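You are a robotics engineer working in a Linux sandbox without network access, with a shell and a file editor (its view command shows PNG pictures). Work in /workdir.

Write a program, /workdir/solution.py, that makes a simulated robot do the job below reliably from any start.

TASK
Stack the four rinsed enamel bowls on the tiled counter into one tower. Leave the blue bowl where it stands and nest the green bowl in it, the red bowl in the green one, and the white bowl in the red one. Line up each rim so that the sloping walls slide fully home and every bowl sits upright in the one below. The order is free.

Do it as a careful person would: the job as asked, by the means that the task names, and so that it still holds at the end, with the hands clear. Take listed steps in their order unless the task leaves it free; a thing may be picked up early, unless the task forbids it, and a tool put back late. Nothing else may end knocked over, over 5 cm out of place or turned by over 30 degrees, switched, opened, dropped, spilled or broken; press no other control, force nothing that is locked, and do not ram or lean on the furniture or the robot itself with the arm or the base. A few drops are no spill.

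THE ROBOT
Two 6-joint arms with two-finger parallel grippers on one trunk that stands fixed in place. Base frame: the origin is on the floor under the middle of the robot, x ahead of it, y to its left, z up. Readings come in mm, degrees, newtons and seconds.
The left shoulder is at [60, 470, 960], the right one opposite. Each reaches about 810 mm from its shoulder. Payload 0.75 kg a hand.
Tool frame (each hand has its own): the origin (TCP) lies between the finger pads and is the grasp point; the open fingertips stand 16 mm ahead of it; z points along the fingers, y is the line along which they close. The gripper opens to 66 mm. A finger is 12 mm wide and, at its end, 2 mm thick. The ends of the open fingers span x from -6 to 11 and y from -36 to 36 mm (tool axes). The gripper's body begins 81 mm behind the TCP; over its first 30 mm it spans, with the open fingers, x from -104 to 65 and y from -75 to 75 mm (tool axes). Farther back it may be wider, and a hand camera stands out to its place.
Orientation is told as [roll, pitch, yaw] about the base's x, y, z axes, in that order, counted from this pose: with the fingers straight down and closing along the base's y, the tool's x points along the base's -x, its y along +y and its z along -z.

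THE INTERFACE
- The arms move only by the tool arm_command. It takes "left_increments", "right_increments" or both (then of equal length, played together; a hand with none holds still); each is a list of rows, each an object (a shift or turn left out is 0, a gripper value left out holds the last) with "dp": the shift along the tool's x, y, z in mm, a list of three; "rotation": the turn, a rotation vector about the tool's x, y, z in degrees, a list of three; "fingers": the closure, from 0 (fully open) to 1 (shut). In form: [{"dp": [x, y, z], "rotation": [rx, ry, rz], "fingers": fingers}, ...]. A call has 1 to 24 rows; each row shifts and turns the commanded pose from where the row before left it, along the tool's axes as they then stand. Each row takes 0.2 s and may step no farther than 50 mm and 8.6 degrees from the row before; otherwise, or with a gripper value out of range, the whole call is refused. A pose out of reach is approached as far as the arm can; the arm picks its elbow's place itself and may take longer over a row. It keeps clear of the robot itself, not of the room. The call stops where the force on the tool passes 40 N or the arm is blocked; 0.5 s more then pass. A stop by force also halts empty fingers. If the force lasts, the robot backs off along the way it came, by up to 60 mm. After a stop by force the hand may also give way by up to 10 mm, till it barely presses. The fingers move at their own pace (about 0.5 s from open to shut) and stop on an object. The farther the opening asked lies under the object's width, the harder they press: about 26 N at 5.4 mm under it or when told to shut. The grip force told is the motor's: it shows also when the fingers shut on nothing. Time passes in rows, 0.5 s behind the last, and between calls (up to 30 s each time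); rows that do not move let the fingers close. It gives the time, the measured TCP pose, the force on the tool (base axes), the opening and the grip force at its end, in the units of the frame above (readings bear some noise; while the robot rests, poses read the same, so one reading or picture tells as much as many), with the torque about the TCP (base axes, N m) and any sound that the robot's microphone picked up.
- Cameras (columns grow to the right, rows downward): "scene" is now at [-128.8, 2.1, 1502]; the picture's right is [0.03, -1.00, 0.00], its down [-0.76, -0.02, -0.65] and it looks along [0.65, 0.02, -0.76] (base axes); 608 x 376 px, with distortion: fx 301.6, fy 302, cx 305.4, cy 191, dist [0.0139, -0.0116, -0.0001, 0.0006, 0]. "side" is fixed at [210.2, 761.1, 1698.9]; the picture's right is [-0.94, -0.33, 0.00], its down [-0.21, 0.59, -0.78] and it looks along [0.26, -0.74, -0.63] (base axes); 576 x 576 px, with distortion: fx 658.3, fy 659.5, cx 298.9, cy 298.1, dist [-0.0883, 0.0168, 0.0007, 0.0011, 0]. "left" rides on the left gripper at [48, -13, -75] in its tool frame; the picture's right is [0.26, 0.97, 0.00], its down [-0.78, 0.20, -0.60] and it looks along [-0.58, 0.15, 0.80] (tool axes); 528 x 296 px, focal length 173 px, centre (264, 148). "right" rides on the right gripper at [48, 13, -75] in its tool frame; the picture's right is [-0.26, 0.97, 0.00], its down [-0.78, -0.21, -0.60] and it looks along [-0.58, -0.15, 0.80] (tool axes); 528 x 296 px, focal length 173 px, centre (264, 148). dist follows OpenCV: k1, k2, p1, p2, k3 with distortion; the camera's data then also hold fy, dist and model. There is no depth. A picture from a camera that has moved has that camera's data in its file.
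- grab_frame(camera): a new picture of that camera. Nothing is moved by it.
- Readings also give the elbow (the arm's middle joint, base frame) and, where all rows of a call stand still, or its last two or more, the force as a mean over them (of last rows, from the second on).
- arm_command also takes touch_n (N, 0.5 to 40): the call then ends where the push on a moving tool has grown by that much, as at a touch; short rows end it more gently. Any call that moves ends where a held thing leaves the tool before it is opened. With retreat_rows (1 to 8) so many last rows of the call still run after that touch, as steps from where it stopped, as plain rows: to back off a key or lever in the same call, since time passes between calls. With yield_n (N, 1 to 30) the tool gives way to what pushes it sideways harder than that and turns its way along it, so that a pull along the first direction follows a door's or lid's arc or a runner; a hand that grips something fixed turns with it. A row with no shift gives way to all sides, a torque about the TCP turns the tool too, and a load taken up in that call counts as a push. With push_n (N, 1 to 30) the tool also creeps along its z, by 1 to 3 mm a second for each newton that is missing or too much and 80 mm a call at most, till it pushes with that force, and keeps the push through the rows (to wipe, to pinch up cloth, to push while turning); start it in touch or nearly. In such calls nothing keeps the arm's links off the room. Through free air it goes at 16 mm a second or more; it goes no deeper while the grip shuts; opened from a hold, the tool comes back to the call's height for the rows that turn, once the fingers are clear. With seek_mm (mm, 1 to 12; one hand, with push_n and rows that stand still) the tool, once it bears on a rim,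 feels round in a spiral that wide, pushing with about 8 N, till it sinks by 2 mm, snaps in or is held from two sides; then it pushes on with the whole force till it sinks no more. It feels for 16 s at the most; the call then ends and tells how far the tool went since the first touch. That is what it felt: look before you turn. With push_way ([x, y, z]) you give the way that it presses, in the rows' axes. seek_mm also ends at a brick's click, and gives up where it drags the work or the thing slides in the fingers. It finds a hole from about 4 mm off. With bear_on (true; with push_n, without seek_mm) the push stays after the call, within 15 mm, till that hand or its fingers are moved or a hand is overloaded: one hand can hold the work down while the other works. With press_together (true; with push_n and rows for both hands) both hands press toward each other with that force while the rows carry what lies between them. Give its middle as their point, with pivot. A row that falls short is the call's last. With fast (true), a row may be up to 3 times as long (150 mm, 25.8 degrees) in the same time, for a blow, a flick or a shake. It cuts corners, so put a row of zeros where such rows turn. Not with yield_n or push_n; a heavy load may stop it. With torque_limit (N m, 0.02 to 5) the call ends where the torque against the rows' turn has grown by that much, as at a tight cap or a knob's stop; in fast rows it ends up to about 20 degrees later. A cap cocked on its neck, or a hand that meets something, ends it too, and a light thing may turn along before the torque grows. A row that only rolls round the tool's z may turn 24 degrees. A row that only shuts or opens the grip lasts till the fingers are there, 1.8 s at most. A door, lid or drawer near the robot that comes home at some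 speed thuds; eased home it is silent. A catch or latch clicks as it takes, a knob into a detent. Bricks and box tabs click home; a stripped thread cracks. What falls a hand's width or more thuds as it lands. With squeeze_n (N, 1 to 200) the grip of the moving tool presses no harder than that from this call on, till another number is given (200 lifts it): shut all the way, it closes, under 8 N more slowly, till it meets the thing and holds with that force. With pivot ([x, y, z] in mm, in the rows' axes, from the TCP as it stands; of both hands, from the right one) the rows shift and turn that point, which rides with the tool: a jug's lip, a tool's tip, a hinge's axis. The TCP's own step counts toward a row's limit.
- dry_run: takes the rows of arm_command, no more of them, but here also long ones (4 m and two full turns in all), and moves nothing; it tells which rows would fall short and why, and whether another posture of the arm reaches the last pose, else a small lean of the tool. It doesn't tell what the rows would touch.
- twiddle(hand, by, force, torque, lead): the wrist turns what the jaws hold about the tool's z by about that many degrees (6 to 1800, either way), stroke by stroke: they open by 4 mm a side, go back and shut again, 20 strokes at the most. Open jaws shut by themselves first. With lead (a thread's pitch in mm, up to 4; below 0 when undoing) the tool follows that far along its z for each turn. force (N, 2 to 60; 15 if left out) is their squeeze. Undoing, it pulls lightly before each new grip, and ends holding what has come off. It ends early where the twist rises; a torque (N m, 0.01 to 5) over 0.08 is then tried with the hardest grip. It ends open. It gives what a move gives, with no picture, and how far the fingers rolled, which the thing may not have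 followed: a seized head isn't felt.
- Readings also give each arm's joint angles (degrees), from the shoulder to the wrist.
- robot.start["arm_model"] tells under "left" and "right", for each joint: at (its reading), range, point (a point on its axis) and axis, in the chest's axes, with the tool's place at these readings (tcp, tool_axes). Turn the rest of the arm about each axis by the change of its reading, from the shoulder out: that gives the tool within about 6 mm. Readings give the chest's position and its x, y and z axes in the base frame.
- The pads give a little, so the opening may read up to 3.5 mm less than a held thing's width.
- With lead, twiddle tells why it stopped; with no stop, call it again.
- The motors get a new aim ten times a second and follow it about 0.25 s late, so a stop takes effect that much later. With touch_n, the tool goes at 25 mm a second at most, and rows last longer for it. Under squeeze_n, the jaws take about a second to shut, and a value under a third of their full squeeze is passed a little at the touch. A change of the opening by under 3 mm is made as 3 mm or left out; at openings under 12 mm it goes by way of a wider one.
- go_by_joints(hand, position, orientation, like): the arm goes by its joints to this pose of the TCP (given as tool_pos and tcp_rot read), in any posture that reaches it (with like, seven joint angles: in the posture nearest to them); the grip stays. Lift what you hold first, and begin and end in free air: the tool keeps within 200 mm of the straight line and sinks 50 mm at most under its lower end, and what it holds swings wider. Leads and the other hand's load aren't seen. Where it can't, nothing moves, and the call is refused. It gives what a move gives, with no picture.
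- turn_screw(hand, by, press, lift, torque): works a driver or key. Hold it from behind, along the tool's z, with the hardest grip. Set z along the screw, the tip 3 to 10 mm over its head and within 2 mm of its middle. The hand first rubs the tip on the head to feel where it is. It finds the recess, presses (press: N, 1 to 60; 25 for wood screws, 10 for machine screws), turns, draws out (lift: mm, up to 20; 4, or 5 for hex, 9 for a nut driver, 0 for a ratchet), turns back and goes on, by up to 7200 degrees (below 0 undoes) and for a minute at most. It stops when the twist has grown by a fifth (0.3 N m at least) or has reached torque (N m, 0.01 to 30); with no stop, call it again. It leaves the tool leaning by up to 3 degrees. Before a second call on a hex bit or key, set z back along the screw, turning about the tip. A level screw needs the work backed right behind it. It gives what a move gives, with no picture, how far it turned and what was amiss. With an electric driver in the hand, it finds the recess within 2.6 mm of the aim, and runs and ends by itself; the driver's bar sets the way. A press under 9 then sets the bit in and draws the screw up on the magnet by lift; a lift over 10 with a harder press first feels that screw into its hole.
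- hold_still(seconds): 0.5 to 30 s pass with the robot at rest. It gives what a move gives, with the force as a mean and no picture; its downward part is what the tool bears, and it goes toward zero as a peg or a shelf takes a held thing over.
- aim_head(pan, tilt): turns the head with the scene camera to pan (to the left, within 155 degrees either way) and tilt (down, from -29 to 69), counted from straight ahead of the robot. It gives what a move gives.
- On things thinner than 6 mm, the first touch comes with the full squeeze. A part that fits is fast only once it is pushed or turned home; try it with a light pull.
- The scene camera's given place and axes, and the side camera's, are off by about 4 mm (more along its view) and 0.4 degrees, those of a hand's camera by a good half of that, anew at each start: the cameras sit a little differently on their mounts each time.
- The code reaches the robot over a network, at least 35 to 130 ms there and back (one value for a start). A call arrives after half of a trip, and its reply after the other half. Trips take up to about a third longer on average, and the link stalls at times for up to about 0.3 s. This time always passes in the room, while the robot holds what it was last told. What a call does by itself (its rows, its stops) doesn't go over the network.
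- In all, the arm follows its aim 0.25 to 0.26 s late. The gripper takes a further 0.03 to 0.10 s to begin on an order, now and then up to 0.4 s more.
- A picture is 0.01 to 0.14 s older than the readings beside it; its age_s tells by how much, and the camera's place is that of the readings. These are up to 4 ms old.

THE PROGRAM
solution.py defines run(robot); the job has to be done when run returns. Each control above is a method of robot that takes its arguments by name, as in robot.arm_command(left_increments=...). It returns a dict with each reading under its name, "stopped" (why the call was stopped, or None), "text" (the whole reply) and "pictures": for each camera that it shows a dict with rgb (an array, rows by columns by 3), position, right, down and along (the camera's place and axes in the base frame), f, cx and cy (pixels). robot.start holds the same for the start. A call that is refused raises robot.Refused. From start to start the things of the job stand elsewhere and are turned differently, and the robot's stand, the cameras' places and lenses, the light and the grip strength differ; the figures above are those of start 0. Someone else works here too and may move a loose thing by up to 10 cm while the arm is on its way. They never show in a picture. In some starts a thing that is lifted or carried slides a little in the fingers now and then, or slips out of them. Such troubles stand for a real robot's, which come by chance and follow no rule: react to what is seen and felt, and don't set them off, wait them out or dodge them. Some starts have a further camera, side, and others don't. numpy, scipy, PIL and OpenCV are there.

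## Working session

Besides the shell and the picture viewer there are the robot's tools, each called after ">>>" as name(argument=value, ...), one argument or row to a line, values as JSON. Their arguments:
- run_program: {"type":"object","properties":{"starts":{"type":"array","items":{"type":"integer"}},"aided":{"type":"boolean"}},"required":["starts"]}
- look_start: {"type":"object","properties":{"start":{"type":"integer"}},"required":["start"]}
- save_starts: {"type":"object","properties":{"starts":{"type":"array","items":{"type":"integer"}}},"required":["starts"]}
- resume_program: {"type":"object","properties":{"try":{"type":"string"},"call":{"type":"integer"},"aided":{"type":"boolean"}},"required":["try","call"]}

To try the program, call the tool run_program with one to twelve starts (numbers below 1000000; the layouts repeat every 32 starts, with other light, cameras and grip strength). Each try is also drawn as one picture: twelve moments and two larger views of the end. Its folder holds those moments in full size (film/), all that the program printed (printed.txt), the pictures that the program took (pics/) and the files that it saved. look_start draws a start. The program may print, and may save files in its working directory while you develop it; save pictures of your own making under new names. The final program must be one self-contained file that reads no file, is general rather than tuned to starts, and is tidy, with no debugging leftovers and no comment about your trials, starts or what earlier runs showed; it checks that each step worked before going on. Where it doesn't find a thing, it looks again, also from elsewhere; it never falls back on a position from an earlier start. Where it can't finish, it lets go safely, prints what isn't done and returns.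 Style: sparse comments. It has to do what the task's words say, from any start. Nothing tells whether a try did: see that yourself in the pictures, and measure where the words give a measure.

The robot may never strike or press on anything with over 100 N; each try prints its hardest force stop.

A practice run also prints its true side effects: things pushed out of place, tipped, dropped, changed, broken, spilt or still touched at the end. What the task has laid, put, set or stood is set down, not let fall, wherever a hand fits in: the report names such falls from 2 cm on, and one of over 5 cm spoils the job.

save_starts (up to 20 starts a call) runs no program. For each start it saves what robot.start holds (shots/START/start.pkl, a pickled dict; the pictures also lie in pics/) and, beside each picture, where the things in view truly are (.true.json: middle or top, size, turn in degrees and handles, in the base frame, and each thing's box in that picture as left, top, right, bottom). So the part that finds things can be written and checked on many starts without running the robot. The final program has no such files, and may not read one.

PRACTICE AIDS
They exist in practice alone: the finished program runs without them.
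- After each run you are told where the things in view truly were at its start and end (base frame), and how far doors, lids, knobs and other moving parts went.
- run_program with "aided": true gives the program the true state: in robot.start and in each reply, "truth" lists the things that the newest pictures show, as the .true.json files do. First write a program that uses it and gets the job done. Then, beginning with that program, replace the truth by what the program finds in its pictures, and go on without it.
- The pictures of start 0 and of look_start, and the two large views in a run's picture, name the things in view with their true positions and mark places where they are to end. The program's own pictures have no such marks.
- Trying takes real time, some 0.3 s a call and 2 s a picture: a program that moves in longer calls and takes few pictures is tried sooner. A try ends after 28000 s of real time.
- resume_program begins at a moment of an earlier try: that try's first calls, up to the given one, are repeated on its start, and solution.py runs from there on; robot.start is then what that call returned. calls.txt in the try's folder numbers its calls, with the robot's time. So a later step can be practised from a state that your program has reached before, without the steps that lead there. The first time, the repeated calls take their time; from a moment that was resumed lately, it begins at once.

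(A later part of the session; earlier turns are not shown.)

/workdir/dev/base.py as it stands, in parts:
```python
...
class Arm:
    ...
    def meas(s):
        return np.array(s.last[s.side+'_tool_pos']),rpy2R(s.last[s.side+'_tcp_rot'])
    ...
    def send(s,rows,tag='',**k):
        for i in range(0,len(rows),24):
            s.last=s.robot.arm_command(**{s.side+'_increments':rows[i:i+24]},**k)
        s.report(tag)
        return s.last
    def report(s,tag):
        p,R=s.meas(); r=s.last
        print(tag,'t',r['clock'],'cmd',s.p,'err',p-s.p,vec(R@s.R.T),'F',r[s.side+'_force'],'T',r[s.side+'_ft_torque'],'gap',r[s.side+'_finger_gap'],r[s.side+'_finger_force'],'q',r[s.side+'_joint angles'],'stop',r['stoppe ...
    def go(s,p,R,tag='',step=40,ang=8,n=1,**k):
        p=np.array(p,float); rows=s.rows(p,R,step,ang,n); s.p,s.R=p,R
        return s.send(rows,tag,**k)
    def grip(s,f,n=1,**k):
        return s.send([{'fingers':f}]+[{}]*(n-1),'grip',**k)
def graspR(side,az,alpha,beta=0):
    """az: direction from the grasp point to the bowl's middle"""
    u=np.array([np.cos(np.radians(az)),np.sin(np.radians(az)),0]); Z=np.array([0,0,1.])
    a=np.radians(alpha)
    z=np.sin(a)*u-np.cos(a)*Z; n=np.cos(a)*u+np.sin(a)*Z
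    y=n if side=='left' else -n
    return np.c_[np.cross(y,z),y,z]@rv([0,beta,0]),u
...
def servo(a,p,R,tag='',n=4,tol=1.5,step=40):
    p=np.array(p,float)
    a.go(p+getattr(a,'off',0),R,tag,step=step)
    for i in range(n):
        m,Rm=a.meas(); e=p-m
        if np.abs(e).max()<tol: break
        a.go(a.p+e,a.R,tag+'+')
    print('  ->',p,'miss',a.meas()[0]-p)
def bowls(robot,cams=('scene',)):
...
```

```bash
cd /workdir/runs/004_start0; ls; sed -e 's/(\[559.0, 261.0, 951.0\], 0, -165.0)//; s/(\[591.0, -481.0, 951.0\], 0, -54.0)//; s/(.top., \[505.0, 12.0, 924.0\])//; s/(.top., \[561.0, 262.0, 924.0\])//; s/stop None \[\]//' printed.txt | cut -c1-230 | head -90
```

```text
calls.txt
film
film.png
log.pkl
pics
printed.txt
solution.py
BETA 30
pre t 2.8 cmd [ 473.6 -195.1 1126.6] err [-4.4 -0.6  1.8] [-0.   0.1 -0.1] F [-9.2, -4.3, -3.4] T [-0.26, 0.29, 0.07] gap 65.9 0.0 q [28.0, 7.7, 0.0, 73.1, 15.3, 70.5, -53.8] 
  truth [([559.0, -184.0, 951.0], 0, 112.0), , , ('top', [560.0, -186.0, 924.0]), , , ([505.0, 10.0, 951.0], 0, -97.0)]
pre t 3.8 cmd [ 479.7 -186.2 1049.8] err [-1.4  0.6  7.1] [ 0.3 -0.4 -0.2] F [1.7, 0.7, 6.6] T [-0.22, 0.2, 0.08] gap 65.9 0.1 q [28.7, 9.3, 0.0, 84.9, 16.9, 57.0, -57.3] 
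  truth [([559.0, -184.0, 951.0], 0, 112.0), , , ('top', [560.0, -186.0, 924.0]), , , ([505.0, 10.0, 951.0], 0, -97.0)]
at t 5.6 cmd [ 491.8 -168.5  976. ] err [-0.5  0.3  7.1] [ 0.4 -0.4 -0.2] F [2.9, 0.6, 6.5] T [-0.26, 0.3, 0.13] gap 65.9 0.0 q [29.9, 15.6, 0.0, 90.3, 19.3, 45.4, -60.6] 
at+ t 6.3 cmd [ 492.2 -168.8  968.9] err [-0.9  0.5  7.4] [ 0.4 -0.5 -0. ] F [1.6, 0.9, 6.3] T [-0.26, 0.3, 0.13] gap 65.9 0.2 q [29.9, 15.9, 0.0, 91.3, 19.7, 44.3, -61.4] 
  -> [ 491.8 -168.5  976. ] miss [-0.5  0.2  0.3]
  truth [([559.0, -184.0, 951.0], 0, 112.0), , , ('top', [560.0, -186.0, 924.0]), , , ([505.0, 10.0, 951.0], 0, -97.0)]
grip t 7.8 cmd [ 492.2 -168.8  968.9] err [-1.   1.5  5.6] [ 0.4 -0.5  0.5] F [1.1, -0.5, 4.4] T [-0.37, 0.23, 0.17] gap 3.2 26.0 q [29.9, 16.1, 0.0, 91.3, 20.1, 44.1, -62.1] 
  truth [([557.0, -187.0, 951.0], 1, 108.0), , , , , ([505.0, 10.0, 951.0], 0, -97.0)]
lift t 10.0 cmd [ 491.8 -168.5 1076. ] err [  0.3   1.3 -21.7] [-0.7  2.2  0.2] F [0.5, 0.7, -10.2] T [0.28, -0.18, -0.09] gap 3.2 25.7 q [29.7, 15.2, 0.0, 76.3, 16.0, 62.0, -54.8] 
  truth [([555.0, -187.0, 1027.0], 3, 108.0), , , , , ([505.0, 10.0, 951.0], 0, -97.0)]
down t 12.2 cmd [ 491.8 -168.5  976. ] err [ 0.  -0.4  4.1] [ 0.5  0.1 -0.1] F [2.3, 0.3, 4.7] T [-0.21, 0.34, 0.13] gap 3.2 25.3 q [29.6, 15.9, 0.0, 90.5, 19.7, 45.4, -61.0] 
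down+ t 12.9 cmd [ 491.7 -168.1  971.9] err [ 0.7 -0.5  5.3] [ 0.5 -0.1 -0.1] F [2.7, 0.2, 5.6] T [-0.22, 0.35, 0.17] gap 3.2 26.1 q [29.7, 16.1, 0.0, 90.7, 19.9, 44.9, -61.4] 
  -> [ 491.8 -168.5  976. ] miss [ 0.6 -0.1  1.2]
grip t 14.7 cmd [ 491.7 -168.1  971.9] err [-0.1 -1.   4.7] [ 0.2 -0.   0.1] F [-0.3, -1.6, -1.0] T [-0.02, 0.23, 0.1] gap 65.9 0.1 q [29.7, 16.1, 0.0, 90.7, 19.8, 45.1, -61.5] 
lift t 16.6 cmd [ 491.8 -168.5 1076. ] err [  0.7   1.7 -19.2] [-0.7  2.   0.5] F [0.8, 0.0, -9.5] T [0.22, -0.3, -0.06] gap 65.9 0.1 q [29.8, 15.3, 0.0, 75.6, 15.9, 62.5, -54.9] 
  truth [([556.0, -189.0, 951.0], 0, 107.0), , , ('top', [556.0, -191.0, 924.0]), , , ([505.0, 10.0, 951.0], 0, -97.0)]
BETA 60
pre t 18.0 cmd [ 464.2 -191.9 1105.2] err [ 2.   2.5 -9.5] [-0.8  1.3  0.7] F [12.3, 6.1, 2.3] T [-0.12, 0.17, 0.24] gap 65.9 0.0 q [26.3, -3.8, 0.0, 106.4, 47.6, 29.0, -71.4] 
  truth [([556.0, -189.0, 951.0], 0, 107.0), , , ('top', [556.0, -191.0, 924.0]), , , ([505.0, 10.0, 951.0], 0, -97.0)]
pre t 19.0 cmd [ 475.4 -178.6 1035.5] err [-1.   0.7  4.6] [ 0.5 -0.7  0.4] F [2.0, -0.2, 5.3] T [-0.02, 0.11, 0.33] gap 65.9 0.1 q [27.5, 1.4, 0.0, 112.9, 73.7, 20.8, -99.2] 
  truth [([556.0, -189.0, 951.0], 0, 107.0), , , ('top', [556.0, -191.0, 924.0]), , , ([505.0, 10.0, 951.0], 0, -97.0)]
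at t 20.6 cmd [ 497.9 -151.8  976. ] err [-3.9 -2.1 -0.2] [0.3 0.2 0.1] F [-8.9, -6.9, 1.8] T [0.17, 0.0, 0.34] gap 65.9 0.0 q [29.4, 12.2, 0.0, 111.9, 99.9, 18.5, -125.6] 
at+ t 21.4 cmd [ 501.8 -149.7  976.2] err [-3.4 -1.3 -0.1] [0.5 0.1 0.1] F [-10.3, -8.6, 0.4] T [0.27, 0.05, 0.29] gap 65.9 0.0 q [29.5, 13.0, 0.0, 110.7, 99.3, 18.4, -124.7] 
  -> [ 497.9 -151.8  976. ] miss [0.5 0.8 0.1]
  truth [([556.0, -189.0, 951.0], 0, 107.0), , , ('top', [556.0, -191.0, 924.0]), , , ([505.0, 10.0, 951.0], 0, -97.0)]
grip t 23.2 cmd [ 501.8 -149.7  976.2] err [-3.2 -0.5  0. ] [0.4 0.1 0.2] F [-6.9, -4.8, 2.1] T [0.05, 0.05, 0.16] gap 8.3 26.5 q [29.5, 13.1, 0.0, 110.5, 98.7, 18.3, -124.3] 
  truth [([556.0, -196.0, 952.0], 2, 101.0), , , ('top', [558.0, -198.0, 925.0]), , , ([505.0, 10.0, 951.0], 0, -97.0)]
lift t 25.9 cmd [ 497.9 -151.8 1076. ] err [  0.7   1.6 -19.7] [-0.9  1.8  0.3] F [-4.1, -1.3, -2.6] T [0.11, -0.23, -0.27] gap 0.0 20.8 q [29.6, 6.7, 0.0, 101.2, 51.6, 23.2, -74.5] stop stopped in row 7 (right hand): the held thi
  truth [([554.0, -183.0, 951.0], 0, 85.0), , , ('top', [554.0, -185.0, 924.0]), , , ([505.0, 10.0, 951.0], 0, -97.0)]
down t 27.9 cmd [ 497.9 -151.8  976. ] err [-0.9  2.2 -6.9] [-0.1  0.7  0.2] F [1.2, 1.4, 5.1] T [-0.22, -0.02, -0.17] gap 0.0 20.5 q [29.8, 13.6, 0.0, 110.7, 99.1, 18.1, -124.7] 
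down+ t 28.7 cmd [ 498.8 -154.   982.9] err [ -2.7   2.9 -16.6] [-0.4  1.5  0.2] F [-3.5, 0.2, 0.9] T [-0.18, -0.02, -0.37] gap 0.0 20.2 q [29.6, 13.7, 0.0, 110.8, 96.8, 18.2, -122.2] 
down+ t 29.4 cmd [ 500.6 -154.7  992.6] err [ -4.1   1.4 -28. ] [-1.1  2.7  0.2] F [-3.8, 0.5, -3.5] T [-0.19, -0.09, -0.35] gap 0.0 20.1 q [29.3, 13.7, 0.0, 110.3, 91.2, 18.3, -116.4] 
down+ t 30.2 cmd [ 501.9 -153.2 1004. ] err [ -2.2   1.2 -33.6] [-1.2  3.2 -0. ] F [0.9, 1.4, -7.1] T [0.01, -0.01, -0.15] gap 0.0 20.4 q [29.3, 13.6, 0.0, 108.7, 84.6, 18.3, -109.3] 
down+ t 30.9 cmd [ 500.1 -153.  1009.6] err [ -1.    0.5 -33.9] [-1.4  3.1  0.1] F [1.1, 1.0, -6.8] T [-0.03, -0.06, -0.29] gap 0.0 20.5 q [29.3, 13.0, 0.0, 108.5, 81.9, 18.4, -106.6] 
  -> [ 497.9 -151.8  976. ] miss [ 1.2 -0.7 -0.3]
grip t 32.3 cmd [ 500.1 -153.  1009.6] err [ -0.8   0.7 -31.2] [-1.1  2.9 -0.1] F [6.5, 2.3, -4.3] T [0.03, 0.06, 0.22] gap 65.9 0.1 q [29.3, 12.7, 0.0, 108.5, 82.3, 18.3, -106.8] 
lift t 33.8 cmd [ 497.9 -151.8 1076. ] err [  1.8   1.  -34.5] [-1.3  3.   0. ] F [0.9, 1.3, -7.7] T [0.09, -0.21, -0.28] gap 65.9 0.1 q [29.5, 7.8, 0.0, 102.0, 53.1, 22.7, -75.8] 
  truth [([520.0, -174.0, 951.0], 0, 78.0), , , ('top', [519.0, -176.0, 924.0]), , , ([505.0, 10.0, 951.0], 0, -97.0)]
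BETA 45
pre t 35.0 cmd [ 431.3 -184.3 1117.3] err [  5.1   1.7 -29.3] [-0.9  2.7 -0.3] F [1.2, -0.7, -8.4] T [0.18, -0.17, -0.09] gap 65.9 0.1 q [29.6, -2.3, 0.0, 98.3, 26.3, 46.3, -54.9] 
  truth [([520.0, -174.0, 951.0], 0, 78.0), , , ('top', [519.0, -176.0, 924.0]), , , ([505.0, 10.0, 951.0], 0, -97.0)]
pre t 36.0 cmd [ 439.5 -172.3 1043.6] err [  0.8   0.2 -12.2] [-0.3  1.   0.4] F [1.9, 0.3, 6.2] T [-0.22, 0.22, 0.18] gap 65.9 0.1 q [30.6, 0.8, 0.0, 106.3, 33.1, 34.9, -64.1] 
  truth [([520.0, -174.0, 951.0], 0, 78.0), , , ('top', [519.0, -176.0, 924.0]), , , ([505.0, 10.0, 951.0], 0, -97.0)]
at t 37.6 cmd [ 455.9 -148.4  976. ] err [-0.3 -1.1 -9. ] [-0.2  1.1  0.4] F [0.3, -1.2, 5.6] T [-0.11, 0.3, 0.29] gap 65.9 0.1 q [32.4, 9.8, 0.0, 107.8, 42.9, 25.7, -74.5] 
at+ t 38.5 cmd [ 456.2 -147.3  985. ] err [ -1.2  -3.2 -20. ] [-0.8  1.8  0.1] F [-7.8, -5.4, -3.1] T [0.09, -0.14, -0.17] gap 65.9 0.0 q [32.4, 9.9, 0.0, 107.6, 40.9, 26.2, -72.3] 
at+ t 39.2 cmd [ 457.1 -145.3  996. ] err [ -1.2  -1.7 -24.6] [-1.2  2.3  0.1] F [-4.3, -3.2, -6.6] T [0.09, -0.28, -0.21] gap 65.9 0.0 q [32.8, 9.9, 0.0, 105.9, 37.6, 27.7, -68.4] 
at+ t 40.0 cmd [ 457.2 -146.7 1000.6] err [ -1.3  -0.2 -27.5] [-1.3  2.6  0.1] F [-2.6, -1.0, -7.8] T [0.13, -0.23, -0.23] gap 65.9 0.2 q [32.8, 9.9, 0.0, 105.4, 36.7, 28.4, -67.4] 
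at+ t 40.7 cmd [ 457.2 -148.2 1003.5] err [ -1.9   1.3 -30.7] [-1.5  2.8  0.3] F [-0.6, 1.7, -7.9] T [0.15, -0.26, -0.22] gap 65.9 0.2 q [32.8, 9.9, 0.0, 105.3, 36.4, 28.8, -67.1] 
  -> [ 455.9 -148.4  976. ] miss [-0.6  1.5 -3.2]
  truth [([520.0, -174.0, 951.0], 0, 78.0), , , ('top', [519.0, -176.0, 924.0]), , , ([505.0, 10.0, 951.0], 0, -97.0)]
grip t 42.2 cmd [ 457.2 -148.2 1003.5] err [ -2.4   1.1 -29.9] [-1.4  3.2  0.1] F [3.6, 3.4, 0.8] T [-0.07, 0.15, 0.12] gap 7.6 26.0 q [32.8, 9.9, 0.0, 105.1, 36.3, 29.2, -66.7] 
  truth [([522.0, -172.0, 953.0], 2, 81.0), , , ('top', [523.0, -175.0, 927.0]), , ([505.0, 10.0, 951.0], 0, -97.0)]
lift t 44.5 cmd [ 455.9 -148.4 1076. ] err [  0.6   2.3 -34.1] [-1.3  3.1  0.4] F [2.3, 2.7, 2.0] T [-0.06, -0.02, 0.0] gap 0.0 20.0 q [32.7, 6.1, 0.0, 96.5, 27.2, 39.9, -55.8] stop stopped in row 5 (right hand): the held thing le
  truth [([509.0, -165.0, 951.0], 0, 85.0), , , ('top', [509.0, -167.0, 924.0]), , ([505.0, 10.0, 951.0], 0, -97.0)]
over t 46.2 cmd [ 436.5   20.7 1096. ] err [  0.4  -2.9 -38. ] [-1.4  2.7  0.2] F [-13.8, -15.2, -7.0] T [0.27, -0.15, -0.06] gap 0.0 20.8 q [46.7, 26.7, 0.0, 63.3, 22.9, 51.1, -49.1] 
  truth [([509.0, -165.0, 951.0], 0, 85.0), , , ('top', [509.0, -167.0, 924.0]), , ([505.0, 10.0, 951.0], 0, -97.0)]
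over t 47.7 cmd [ 436.5   20.7 1046. ] err [ -0.8   1.1 -29.6] [-1.3  2.4  0.2] F [3.1, 1.1, 6.5] T [-0.34, 0.17, 0.17] gap 0.0 20.5 q [47.2, 27.6, 0.0, 69.8, 25.1, 43.8, -52.6] 
over+ t 48.5 cmd [ 437.4   19.6 1075.6] err [ -0.6   3.  -37.6] [-1.6  2.7  0.4] F [-13.1, -13.7, -5.4] T [0.27, -0.14, -0.13] gap 0.0 19.5 q [47.1, 27.8, 0.0, 65.3, 23.6, 48.3, -50.3] 
over+ t 49.2 cmd [ 437.1   17.7 1083.6] err [ -0.5   3.3 -43.6] [-2.1  3.2  0.5] F [-10.0, -10.0, -7.5] T [0.32, -0.18, -0.1] gap 0.0 20.9 q [47.0, 27.8, 0.0, 64.6, 23.2, 49.6, -49.8] 
over+ t 50.0 cmd [ 437.1   17.3 1089.6] err [  0.3   2.4 -45.4] [-2.3  3.3  0.4] F [-8.7, -7.8, -7.0] T [0.31, -0.14, -0.08] gap 0.0 20.3 q [46.8, 27.8, 0.0, 63.7, 23.0, 50.7, -49.4] 
over+ t 50.7 cmd [ 436.2   18.3 1091.4] err [  1.9   1.5 -44.2] [-2.2  3.2  0.2] F [-8.2, -10.0, -8.3] T [0.32, -0.19, -0.15] gap 0.0 20.7 q [46.8, 27.8, 0.0, 63.2, 22.7, 51.0, -49.0] 
  -> [ 436.5   20.7 1046. ] miss [ 1.6 -0.9  1.2]
  truth [([509.0, -165.0, 951.0], 0, 85.0), , , ('top', [509.0, -167.0, 924.0]), , ([505.0, 10.0, 951.0], 0, -97.0)]
down t 51.6 cmd [ 436.2   18.3 1086.4] err [  2.2   1.7 -41.3] [-2.1  3.1  0.1] F [9.0, 9.4, 5.5] T [-0.36, 0.2, 0.11] gap 0.0 20.3 q [46.8, 27.8, 0.0, 63.6, 22.8, 50.5, -49.2] 
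  truth [([509.0, -165.0, 951.0], 0, 85.0), , , ('top', [509.0, -167.0, 924.0]), , ([505.0, 10.0, 951.0], 0, -97.0)]
down t 52.4 cmd [ 436.2   18.3 1081.4] err [  2.2   1.9 -39.7] [-2.   3.   0.2] F [7.6, 6.9, 6.2] T [-0.33, 0.18, 0.16] gap 0.0 20.4 q [46.8, 27.8, 0.0, 64.4, 23.1, 49.6, -49.7] 
  truth [([509.0, -165.0, 951.0], 0, 85.0), , , ('top', [509.0, -167.0, 924.0]), , ([505.0, 10.0, 951.0], 0, -97.0)]
down t 53.2 cmd [ 436.2   18.3 1076.4] err [  2.2   1.5 -39.4] [-2.   3.   0.2] F [7.8, 7.7, 5.2] T [-0.34, 0.18, 0.11] gap 0.0 20.3 q [46.8, 27.8, 0.0, 65.3, 23.4, 48.8, -50.2] 
  truth [([509.0, -165.0, 951.0], 0, 85.0), , , ('top', [509.0, -167.0, 924.0]), , ([505.0, 10.0, 951.0], 0, -97.0)]
down t 54.0 cmd [ 436.2   18.3 1071.4] err [  1.7   1.  -41.6] [-2.1  3.1  0.3] F [8.3, 8.3, 5.5] T [-0.37, 0.23, 0.15] gap 0.0 20.5 q [46.8, 27.7, 0.0, 66.7, 23.9, 47.7, -50.9] 
  truth [([509.0, -165.0, 951.0], 0, 85.0), , , ('top', [509.0, -167.0, 924.0]), , ([505.0, 10.0, 951.0], 0, -97.0)]
down t 54.8 cmd [ 436.2   18.3 1066.4] err [  0.6   0.3 -42.2] [-2.2  3.2  0.3] F [8.7, 10.2, 5.7] T [-0.32, 0.19, 0.17] gap 0.0 20.6 q [46.8, 27.7, 0.0, 67.7, 24.3, 46.9, -51.4] 
  truth [([509.0, -165.0, 951.0], 0, 85.0), , , ('top', [509.0, -167.0, 924.0]), , ([505.0, 10.0, 951.0], 0, -97.0)]
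down t 55.6 cmd [ 436.2   18.3 1061.4] err [  0.7  -0.  -41.2] [-2.1  3.2  0.2] F [8.9, 8.6, 4.4] T [-0.37, 0.19, 0.16] gap 0.0 20.2 q [46.8, 27.7, 0.0, 68.5, 24.6, 46.0, -51.8] 
  truth [([509.0, -165.0, 951.0], 0, 85.0), , , ('top', [509.0, -167.0, 924.0]), , ([505.0, 10.0, 951.0], 0, -97.0)]
down t 56.4 cmd [ 436.2   18.3 1056.4] err [  1.3   0.7 -37.3] [-1.9  2.9  0.1] F [8.0, 5.9, 5.6] T [-0.36, 0.19, 0.15] gap 0.0 20.3 q [46.8, 27.7, 0.0, 68.9, 24.7, 45.4, -52.0] 
  truth [([509.0, -165.0, 951.0], 0, 85.0), , , ('top', [509.0, -167.0, 924.0]), , ([505.0, 10.0, 951.0], 0, -97.0)]
down t 57.2 cmd [ 436.2   18.3 1051.4] err [  0.8   0.4 -36.1] [-1.9  2.9  0.1] F [6.8, 5.6, 5.4] T [-0.33, 0.22, 0.15] gap 0.0 19.9 q [46.8, 27.7, 0.0, 69.6, 25.0, 44.7, -52.5] 
  truth [([509.0, -165.0, 951.0], 0, 85.0), , , ('top', [509.0, -167.0, 924.0]), , ([505.0, 10.0, 951.0], 0, -97.0)]
down t 58.0 cmd [ 436.2   18.3 1046.4] err [ -0.1   0.2 -36.4] [-1.9  2.9  0.2] F [5.7, 6.4, 4.6] T [-0.35, 0.19, 0.16] gap 0.0 20.5 q [46.8, 27.7, 0.0, 70.6, 25.6, 43.8, -53.3] 
  truth [([509.0, -165.0, 951.0], 0, 85.0), , , ('top', [509.0, -167.0, 924.0]), , ([505.0, 10.0, 951.0], 0, -97.0)]
down t 58.8 cmd [ 436.2   18.3 1041.4] err [  0.2  -0.2 -35. ] [-1.8  2.8  0.2] F [5.6, 5.6, 5.4] T [-0.32, 0.19, 0.21] gap 0.0 20.3 q [46.8, 27.7, 0.0, 71.5, 26.0, 42.9, -53.7] 
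  truth [([509.0, -165.0, 951.0], 0, 85.0), , , ('top', [509.0, -167.0, 924.0]), , ([505.0, 10.0, 951.0], 0, -97.0)]
down t 59.6 cmd [ 436.2   18.3 1036.4] err [ -0.4  -0.4 -34. ] [-1.7  2.7  0.2] F [5.3, 4.9, 5.5] T [-0.34, 0.23, 0.18] gap 0.0 20.0 q [46.8, 27.7, 0.0, 72.3, 26.4, 42.1, -54.4] 
  truth [([509.0, -165.0, 951.0], 0, 85.0), , , ('top', [509.0, -167.0, 924.0]), , ([505.0, 10.0, 951.0], 0, -97.0)]
down t 60.4 cmd [ 436.2   18.3 1031.4] err [ -0.6  -0.2 -31.1] [-1.5  2.6  0.3] F [3.3, 2.5, 6.3] T [-0.32, 0.24, 0.16] gap 0.0 20.1 q [46.8, 27.7, 0.0, 72.8, 26.8, 41.5, -55.0] 
  truth [([509.0, -165.0, 951.0], 0, 85.0), , , ('top', [509.0, -167.0, 924.0]), , ([505.0, 10.0, 951.0], 0, -97.0)]
```

View /workdir/runs/004_start0/film.png

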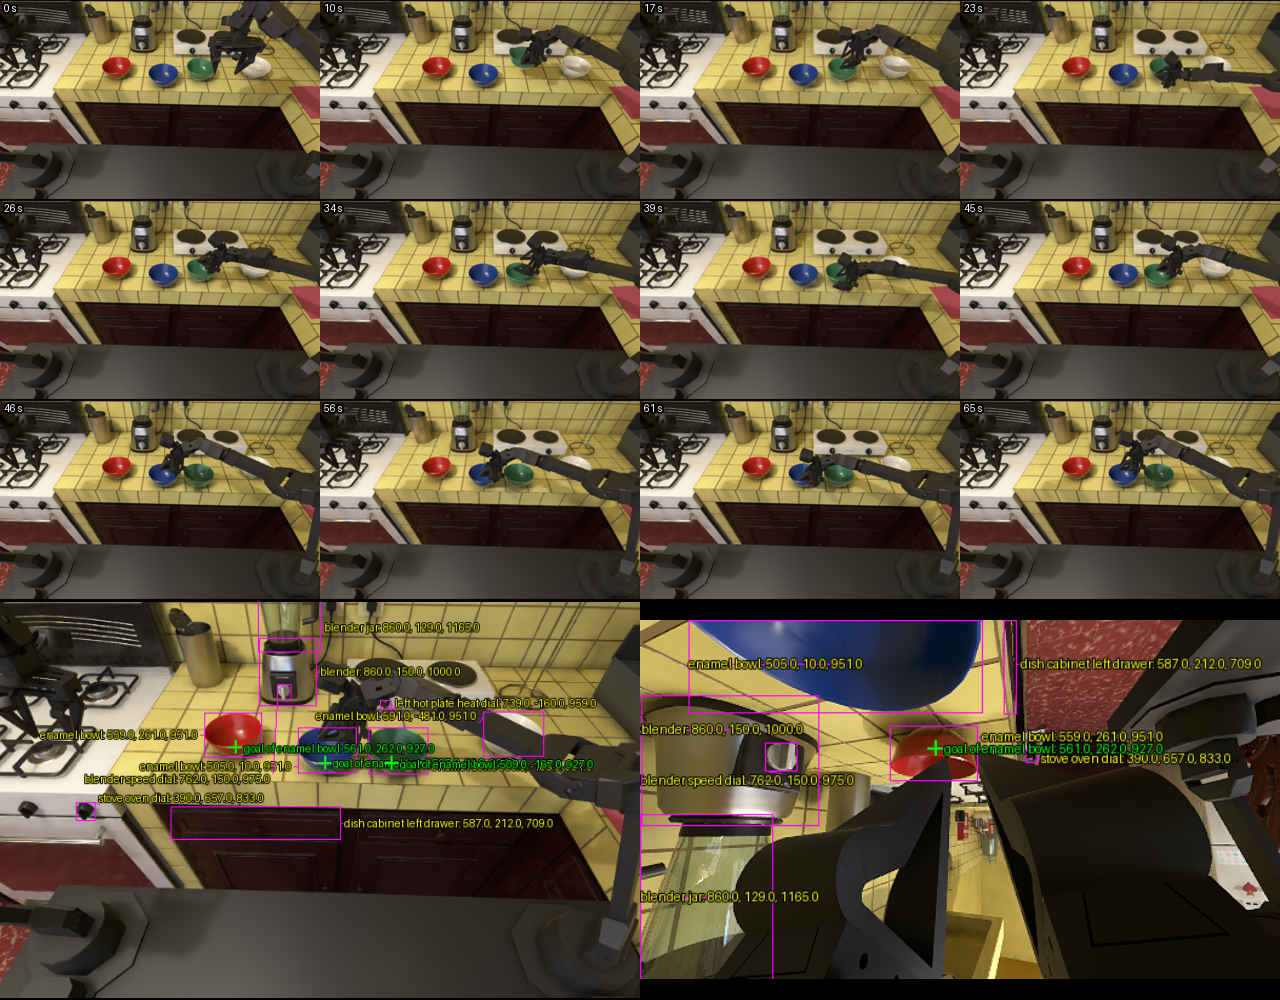

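```bash
cd /workdir; grep -h "stopped in" runs/004_start0/printed.txt | sed 's/.*stop stopped/stopped/'; ls runs/004_start0/pics/*right.png | head -30; cat > dev/lg.py <<'E'
import pickle,sys
from PIL import Image
L=pickle.load(open('runs/004_start0/log.pkl','rb'))
r=[l[1]['rgb'] for l in L if l[0]=='right']
s=[l[1]['rgb'] for l in L if l[0]=='side']
M=Image.new('RGB',(528*3,296*4))
for j,b in enumerate(range(3)):
    for i in range(4): M.paste(Image.fromarray(r[b*5+i+1]),(528*j,296*i))
M.save('v.png')
M=Image.new('RGB',(1620,900))
for b in range(3):
    for i in range(2): M.paste(Image.fromarray(s[b*3+i]).crop((230,190,410,340)).resize((540,450),Image.BICUBIC),(540*b,450*i))
M.save('v2.png')
E
python3 dev/lg.py
```

```text
stopped in row 7 (right hand): the held thing left the tool; the commanded pose is now the measured one []
stopped in row 5 (right hand): the held thing left the tool; the commanded pose is now the measured one []
runs/004_start0/pics/000_right.png
runs/004_start0/pics/002_right.png
runs/004_start0/pics/004_right.png
runs/004_start0/pics/008_right.png
runs/004_start0/pics/011_right.png
runs/004_start0/pics/014_right.png
runs/004_start0/pics/024_right.png
runs/004_start0/pics/026_right.png
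runs/004_start0/pics/029_right.png
runs/004_start0/pics/033_right.png
runs/004_start0/pics/036_right.png
runs/004_start0/pics/049_right.png
runs/004_start0/pics/051_right.png
runs/004_start0/pics/058_right.png
runs/004_start0/pics/061_right.png
runs/004_start0/pics/065_right.png
runs/004_start0/pics/069_right.png
runs/004_start0/pics/077_right.png
runs/004_start0/pics/107_right.png
runs/004_start0/pics/112_right.png
```

View /workdir/v.png

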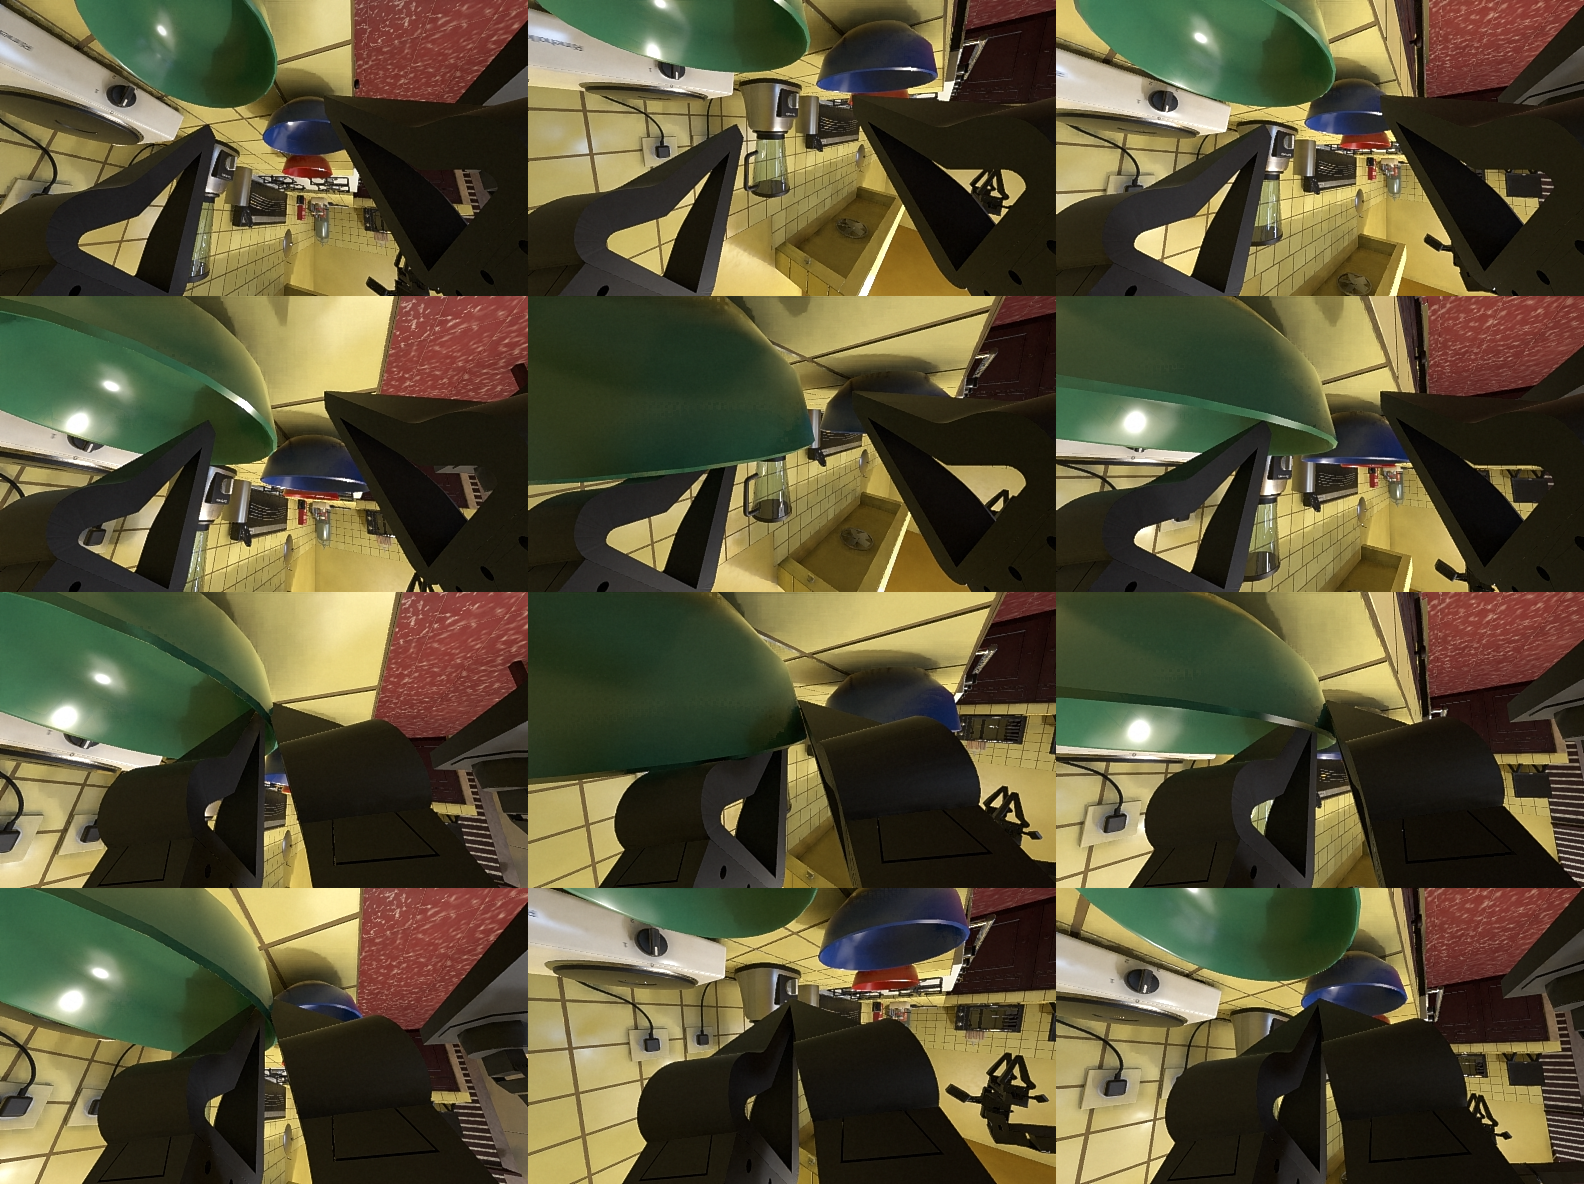

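View /workdir/v2.png

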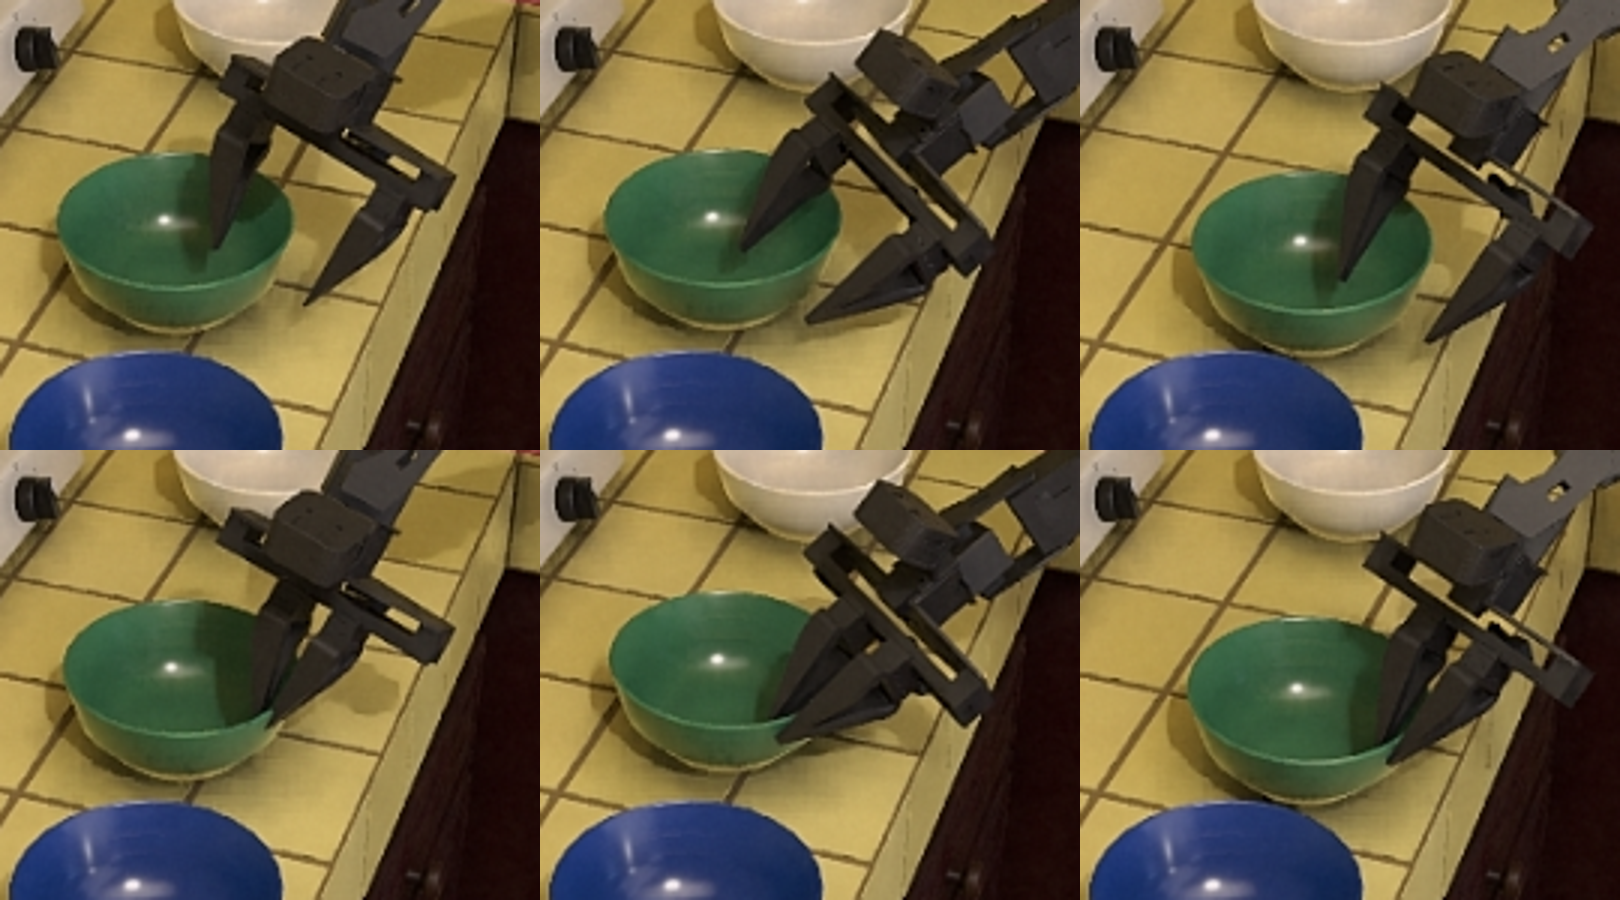

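```bash
cd /workdir; python3 - <<'E'
s=open('dev/base.py').read()
s=s.replace("""        s.report(tag)
""","""        s.report(tag)
        if s.last['stopped']: s.p,s.R=s.meas()
""")
s=s.replace("""print(tag,'t',r['clock'],""","""if tag or r['stopped']: print(tag,'t',r['clock'],""").replace(",'q',r[s.side+'_joint angles'],'stop',r['stopped'],list(r.get('pictures',{})))",",r['stopped'] or '')")
s=s.replace("a.go(a.p+e,a.R,tag+'+')","a.go(a.p+e,a.R)").replace("""    print('  ->',p,'miss',a.meas()[0]-p)""","""    if tag: print('  ->',p,'miss',a.meas()[0]-p)""").replace("[{}]*(n-1),'grip',**k)","[{}]*(n-1),'',**k)")
open('dev/base.py','w').write(s)
E
cat > dev/e3.py <<'E'
Z=np.array([0,0,1.])
def run(robot):
    a=Arm(robot,'right')
    def get(g,cam='right'):
        T=robot.grab_frame(camera=cam)['truth']
        return min((t for t in T if 'bowl' in t['name'] and 'centre' in t),key=lambda t:np.hypot(t['centre'][0]-g[0],t['centre'][1]-g[1]))
    t=[t for t in robot.start['truth'] if 'centre' in t][0]
    for beta,rel,dz in [(0,20,0),(0,0,0),(0,10,0),(30,0,0),(30,10,0),(30,30,0),(45,20,0),(45,15,-4),(45,10,-4),(45,25,-4),(45,0,-4),(45,30,-4),(60,15,-5),(60,10,-8),(60,0,-8)]:
        g=np.array(t['centre']); y=np.radians(t['yaw']); g[:2]-=2.2*np.array([np.cos(y),np.sin(y)]); g[2]=0
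        want={0:200,30:170,45:160,60:150}[beta]
        az=t['yaw']+rel+40*np.round((want-t['yaw']-rel)/40)
        R,u=graspR('right',az-180,13,-beta)
        p=g-u*68+Z*(976+dz)
        a.go(p-R[:,2]*20+Z*50,R)
        servo(a,p,R,step=15)
        a.grip(1,2); gap=a.last['right_finger_gap']
        t1=get(g)
        r=a.go(p+Z*45,R,step=15)
        t2=get(g)
        print('beta',beta,'rel',rel,'dz',dz,'az',az%360,'gap',gap,'rel after',(az-t1['yaw'])%40,'tilt',t1['tilt'],'| lifted gap',r['right_finger_gap'],'z',t2['centre'][2],'tilt',t2['tilt'],'rel',(az-t2['yaw'])%40,'tcpz',a.meas()[0][2])
        if r['stopped']: a.grip(0,2)
        else:
            p2=np.array([559,-184,0])-u*68+Z*(976+dz)
            servo(a,p2,R,step=15); a.grip(0,2)
        a.go(a.meas()[0]+Z*70,R)
        t=get(g,'side')
E
cat dev/base.py dev/e3.py > solution.py
```

```text
(no output)
```

>>> run_program(
  starts=[0],
  aided=true,
)

```text
start 0: the program ran to its end; ended at 184 s after 193 calls; force stops 0; side effects: none; picture: runs/005_start0/film.png
truly, at the start (base frame, mm): enamel bowl middle [559.0, -184.0, 951.0], turned 112.0 degrees; enamel bowl top [505.0, 12.0, 924.0], turned -97.0 degrees; enamel bowl middle [559.0, 261.0, 951.0], turned -165.0 degrees; enamel bowl top [560.0, -186.0, 924.0], turned 112.0 degrees; enamel bowl middle [591.0, -481.0, 951.0], turned -54.0 degrees; enamel bowl top [561.0, 262.0, 924.0], turned -165.0 degrees; enamel bowl middle [505.0, 10.0, 951.0], turned -97.0 degrees; stove oven dial middle [390.0, 657.0, 833.0], turned to 0.0 degrees (shut 0.0, open 260.0)
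truly, at the end (base frame, mm): enamel bowl middle [541.0, -197.0, 951.0], turned 30.0 degrees; enamel bowl top [505.0, 12.0, 924.0], turned -97.0 degrees; enamel bowl middle [559.0, 261.0, 951.0], turned -165.0 degrees; enamel bowl middle [591.0, -481.0, 951.0], turned -54.0 degrees; enamel bowl middle [505.0, 10.0, 951.0], turned -97.0 degrees; left hot plate heat dial middle [739.0, -160.0, 959.0], turned to 210.0 degrees (shut 210.0, open 0.0); right hot plate heat dial middle [738.0, -380.0, 959.0], turned to 210.0 degrees (shut 210.0, open 0.0); dish cabinet right drawer middle [587.0, -328.0, 709.0], slid to 0.0 (shut 0.0, open 312.0); hot plate middle [855.0, -270.0, 957.0], turned -90.0 degrees; blender speed dial middle [762.0, 150.0, 975.0], turned to 0.0 degrees (shut 0.0, open 110.0); stove oven dial middle [390.0, 657.0, 833.0], turned to 0.0 degrees (shut 0.0, open 260.0)
truly, parts that move: stove oven dial turns from 0 (shut) to 260 (open) degrees: 0 at the start, 0 to 0 on the way, 0 at the end; left hot plate heat dial turns from 210 (shut) to 0 (open) degrees: 210 at the start, 210 to 210 on the way, 210 at the end; right hot plate heat dial turns from 210 (shut) to 0 (open) degrees: 210 at the start, 210 to 210 on the way, 210 at the end; dish cabinet right drawer slides from 0 (shut) to 312 (open) mm: 0 at the start, 0 to 0 on the way, 0 at the end; blender speed dial turns from 0 (shut) to 110 (open) degrees: 0 at the start, 0 to 0 on the way, 0 at the end; dish cabinet left drawer slides from 0 (shut) to 312 (open) mm: 0 at the start, 0 to 0 on the way, 0 at the end
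beta 0 rel 20 dz 0 az 212.0 gap 3.2 rel after 20.0 tilt 1 | lifted gap 3.2 z 986.0 tilt 2 rel 19.0 tcpz 1010.7
beta 0 rel 0 dz 0 az 193.0 gap 5.8 rel after 4.0 tilt 1 | lifted gap 5.4 z 986.0 tilt 2 rel 5.0 tcpz 1013.3
beta 0 rel 10 dz 0 az 198.0 gap 3.2 rel after 19.0 tilt 1 | lifted gap 3.2 z 979.0 tilt 3 rel 19.0 tcpz 1007.0
beta 30 rel 0 dz 0 az 179.0 gap 6.5 rel after 1.0 tilt 1 | lifted gap 6.5 z 980.0 tilt 2 rel 1.0 tcpz 1005.4
beta 30 rel 10 dz 0 az 188.0 gap 3.2 rel after 20.0 tilt 1 | lifted gap 3.2 z 980.0 tilt 2 rel 20.0 tcpz 1006.5
beta 30 rel 30 dz 0 az 158.0 gap 3.2 rel after 22.0 tilt 1 | lifted gap 3.2 z 973.0 tilt 3 rel 22.0 tcpz 999.6
beta 45 rel 20 dz 0 az 156.0 gap 3.2 rel after 20.0 tilt 0 | lifted gap 3.2 z 973.0 tilt 3 rel 20.0 tcpz 999.2
beta 45 rel 15 dz -4 az 151.0 gap 3.2 rel after 20.0 tilt 1 | lifted gap 3.2 z 973.0 tilt 3 rel 20.0 tcpz 996.8
beta 45 rel 10 dz -4 az 141.0 gap 3.2 rel after 20.0 tilt 0 | lifted gap 3.2 z 972.0 tilt 3 rel 20.0 tcpz 995.9
beta 45 rel 25 dz -4 az 146.0 gap 4.3 rel after 27.0 tilt 3 | lifted gap 4.3 z 980.0 tilt 1 rel 26.0 tcpz 998.0
beta 45 rel 0 dz -4 az 159.0 gap 7.9 rel after 2.0 tilt 2 | lifted gap 7.9 z 977.0 tilt 1 rel 2.0 tcpz 995.9
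beta 45 rel 30 dz -4 az 147.0 gap 6.8 rel after 33.0 tilt 2 | lifted gap 6.8 z 975.0 tilt 0 rel 33.0 tcpz 993.7
beta 60 rel 15 dz -5 az 168.0 gap 8.6 rel after 30.0 tilt 12 | lifted gap 3.6 z 979.0 tilt 12 rel 22.0 tcpz 998.2
beta 60 rel 10 dz -8 az 169.0 gap 9.0 rel after 34.0 tilt 4 | lifted gap 9.0 z 977.0 tilt 2 rel 34.0 tcpz 992.2
beta 60 rel 0 dz -8 az 135.0 gap 9.4 rel after 24.0 tilt 3 | lifted gap 9.4 z 985.0 tilt 1 rel 25.0 tcpz 994.3
```

```bash
cd /workdir; cat $(ls -d runs/* | tail -1)/printed.txt | cut -c1-260
```

```text
beta 0 rel 20 dz 0 az 212.0 gap 3.2 rel after 20.0 tilt 1 | lifted gap 3.2 z 986.0 tilt 2 rel 19.0 tcpz 1010.7
beta 0 rel 0 dz 0 az 193.0 gap 5.8 rel after 4.0 tilt 1 | lifted gap 5.4 z 986.0 tilt 2 rel 5.0 tcpz 1013.3
beta 0 rel 10 dz 0 az 198.0 gap 3.2 rel after 19.0 tilt 1 | lifted gap 3.2 z 979.0 tilt 3 rel 19.0 tcpz 1007.0
beta 30 rel 0 dz 0 az 179.0 gap 6.5 rel after 1.0 tilt 1 | lifted gap 6.5 z 980.0 tilt 2 rel 1.0 tcpz 1005.4
beta 30 rel 10 dz 0 az 188.0 gap 3.2 rel after 20.0 tilt 1 | lifted gap 3.2 z 980.0 tilt 2 rel 20.0 tcpz 1006.5
beta 30 rel 30 dz 0 az 158.0 gap 3.2 rel after 22.0 tilt 1 | lifted gap 3.2 z 973.0 tilt 3 rel 22.0 tcpz 999.6
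beta 45 rel 20 dz 0 az 156.0 gap 3.2 rel after 20.0 tilt 0 | lifted gap 3.2 z 973.0 tilt 3 rel 20.0 tcpz 999.2
beta 45 rel 15 dz -4 az 151.0 gap 3.2 rel after 20.0 tilt 1 | lifted gap 3.2 z 973.0 tilt 3 rel 20.0 tcpz 996.8
beta 45 rel 10 dz -4 az 141.0 gap 3.2 rel after 20.0 tilt 0 | lifted gap 3.2 z 972.0 tilt 3 rel 20.0 tcpz 995.9
beta 45 rel 25 dz -4 az 146.0 gap 4.3 rel after 27.0 tilt 3 | lifted gap 4.3 z 980.0 tilt 1 rel 26.0 tcpz 998.0
beta 45 rel 0 dz -4 az 159.0 gap 7.9 rel after 2.0 tilt 2 | lifted gap 7.9 z 977.0 tilt 1 rel 2.0 tcpz 995.9
beta 45 rel 30 dz -4 az 147.0 gap 6.8 rel after 33.0 tilt 2 | lifted gap 6.8 z 975.0 tilt 0 rel 33.0 tcpz 993.7
beta 60 rel 15 dz -5 az 168.0 gap 8.6 rel after 30.0 tilt 12 | lifted gap 3.6 z 979.0 tilt 12 rel 22.0 tcpz 998.2
beta 60 rel 10 dz -8 az 169.0 gap 9.0 rel after 34.0 tilt 4 | lifted gap 9.0 z 977.0 tilt 2 rel 34.0 tcpz 992.2
beta 60 rel 0 dz -8 az 135.0 gap 9.4 rel after 24.0 tilt 3 | lifted gap 9.4 z 985.0 tilt 1 rel 25.0 tcpz 994.3
```

```bash
cd /workdir; cat > dev/e4.py <<'E'
Z=np.array([0,0,1.])
def run(robot):
    a=Arm(robot,'right')
    LOG=[]
    def get(cam='right'):
        r=robot.grab_frame(camera=cam); LOG.append((cam,r['pictures'][cam],r['truth'],a.last))
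        T=[t for t in r['truth'] if 'bowl' in t['name'] and 'centre' in t]
        T=[t for t in T if -300<t['centre'][1]<150]
        T.sort(key=lambda t:(t['centre'][2],-t['centre'][1]))
        return T[-1],T[0]
    def axis(t):
        g=np.array(t['centre']); y=np.radians(t['yaw']); g[:2]-=2.2*np.array([np.cos(y),np.sin(y)]); return g
    def show(tag,cam='right'):
        t,b=get(cam)
        print(tag,'rel',axis(t)-axis(b),'tilt',t['tilt'],b['tilt'],'dyaw',(t['yaw']-b['yaw']+20)%40-20,'blue',b['centre'],'gap',a.last['right_finger_gap'],'F',a.last['right_force'],'err',a.meas()[0]-a.p)
        return t,b
    t,b=get('side')
    beta=30
    for delta in (20,0,10,-14):
        g=axis(t)
        want=178
        az=t['yaw']+20+40*np.round((want-t['yaw']-20)/40)
        R,u=graspR('right',az-180,13,-beta)
        p=g-u*68+Z*25
        a.go(p-R[:,2]*20+Z*60,R)
        servo(a,p,R,step=15)
        a.grip(1,2)
        a.go(p*[1,1,0]+Z*1100,R,step=20)
        t,b=show('lifted')
        az=b['yaw']+delta+20+40*np.round((182-b['yaw']-20-delta)/40)
        R,u=graspR('right',az-180,13,-beta)
        p=axis(b)-u*68+Z*(25+75)
        a.go(p+Z*20,R)
        servo(a,p,R)
        t,b=show('over','side')
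        a.go(a.p+(axis(b)-axis(t)+Z*45),R,step=10)
        t,b=show('near','side')
        a.go(a.p+(axis(b)-axis(t))*[1,1,0]-Z*10,R,step=10)
        t,b=show('near')
        for i in range(4):
            a.go(a.p-Z*6,R); t,b=show('down')
        a.grip(0.85,2); show('open')
        a.go(a.p-R[:,2]*30+Z*50,R,step=10); a.grip(0)
        t,b=show('DONE','side')
    pickle.dump(LOG,open('log.pkl','wb'))
E
cat dev/base.py dev/e4.py > solution.py
```

```text
(no output)
```

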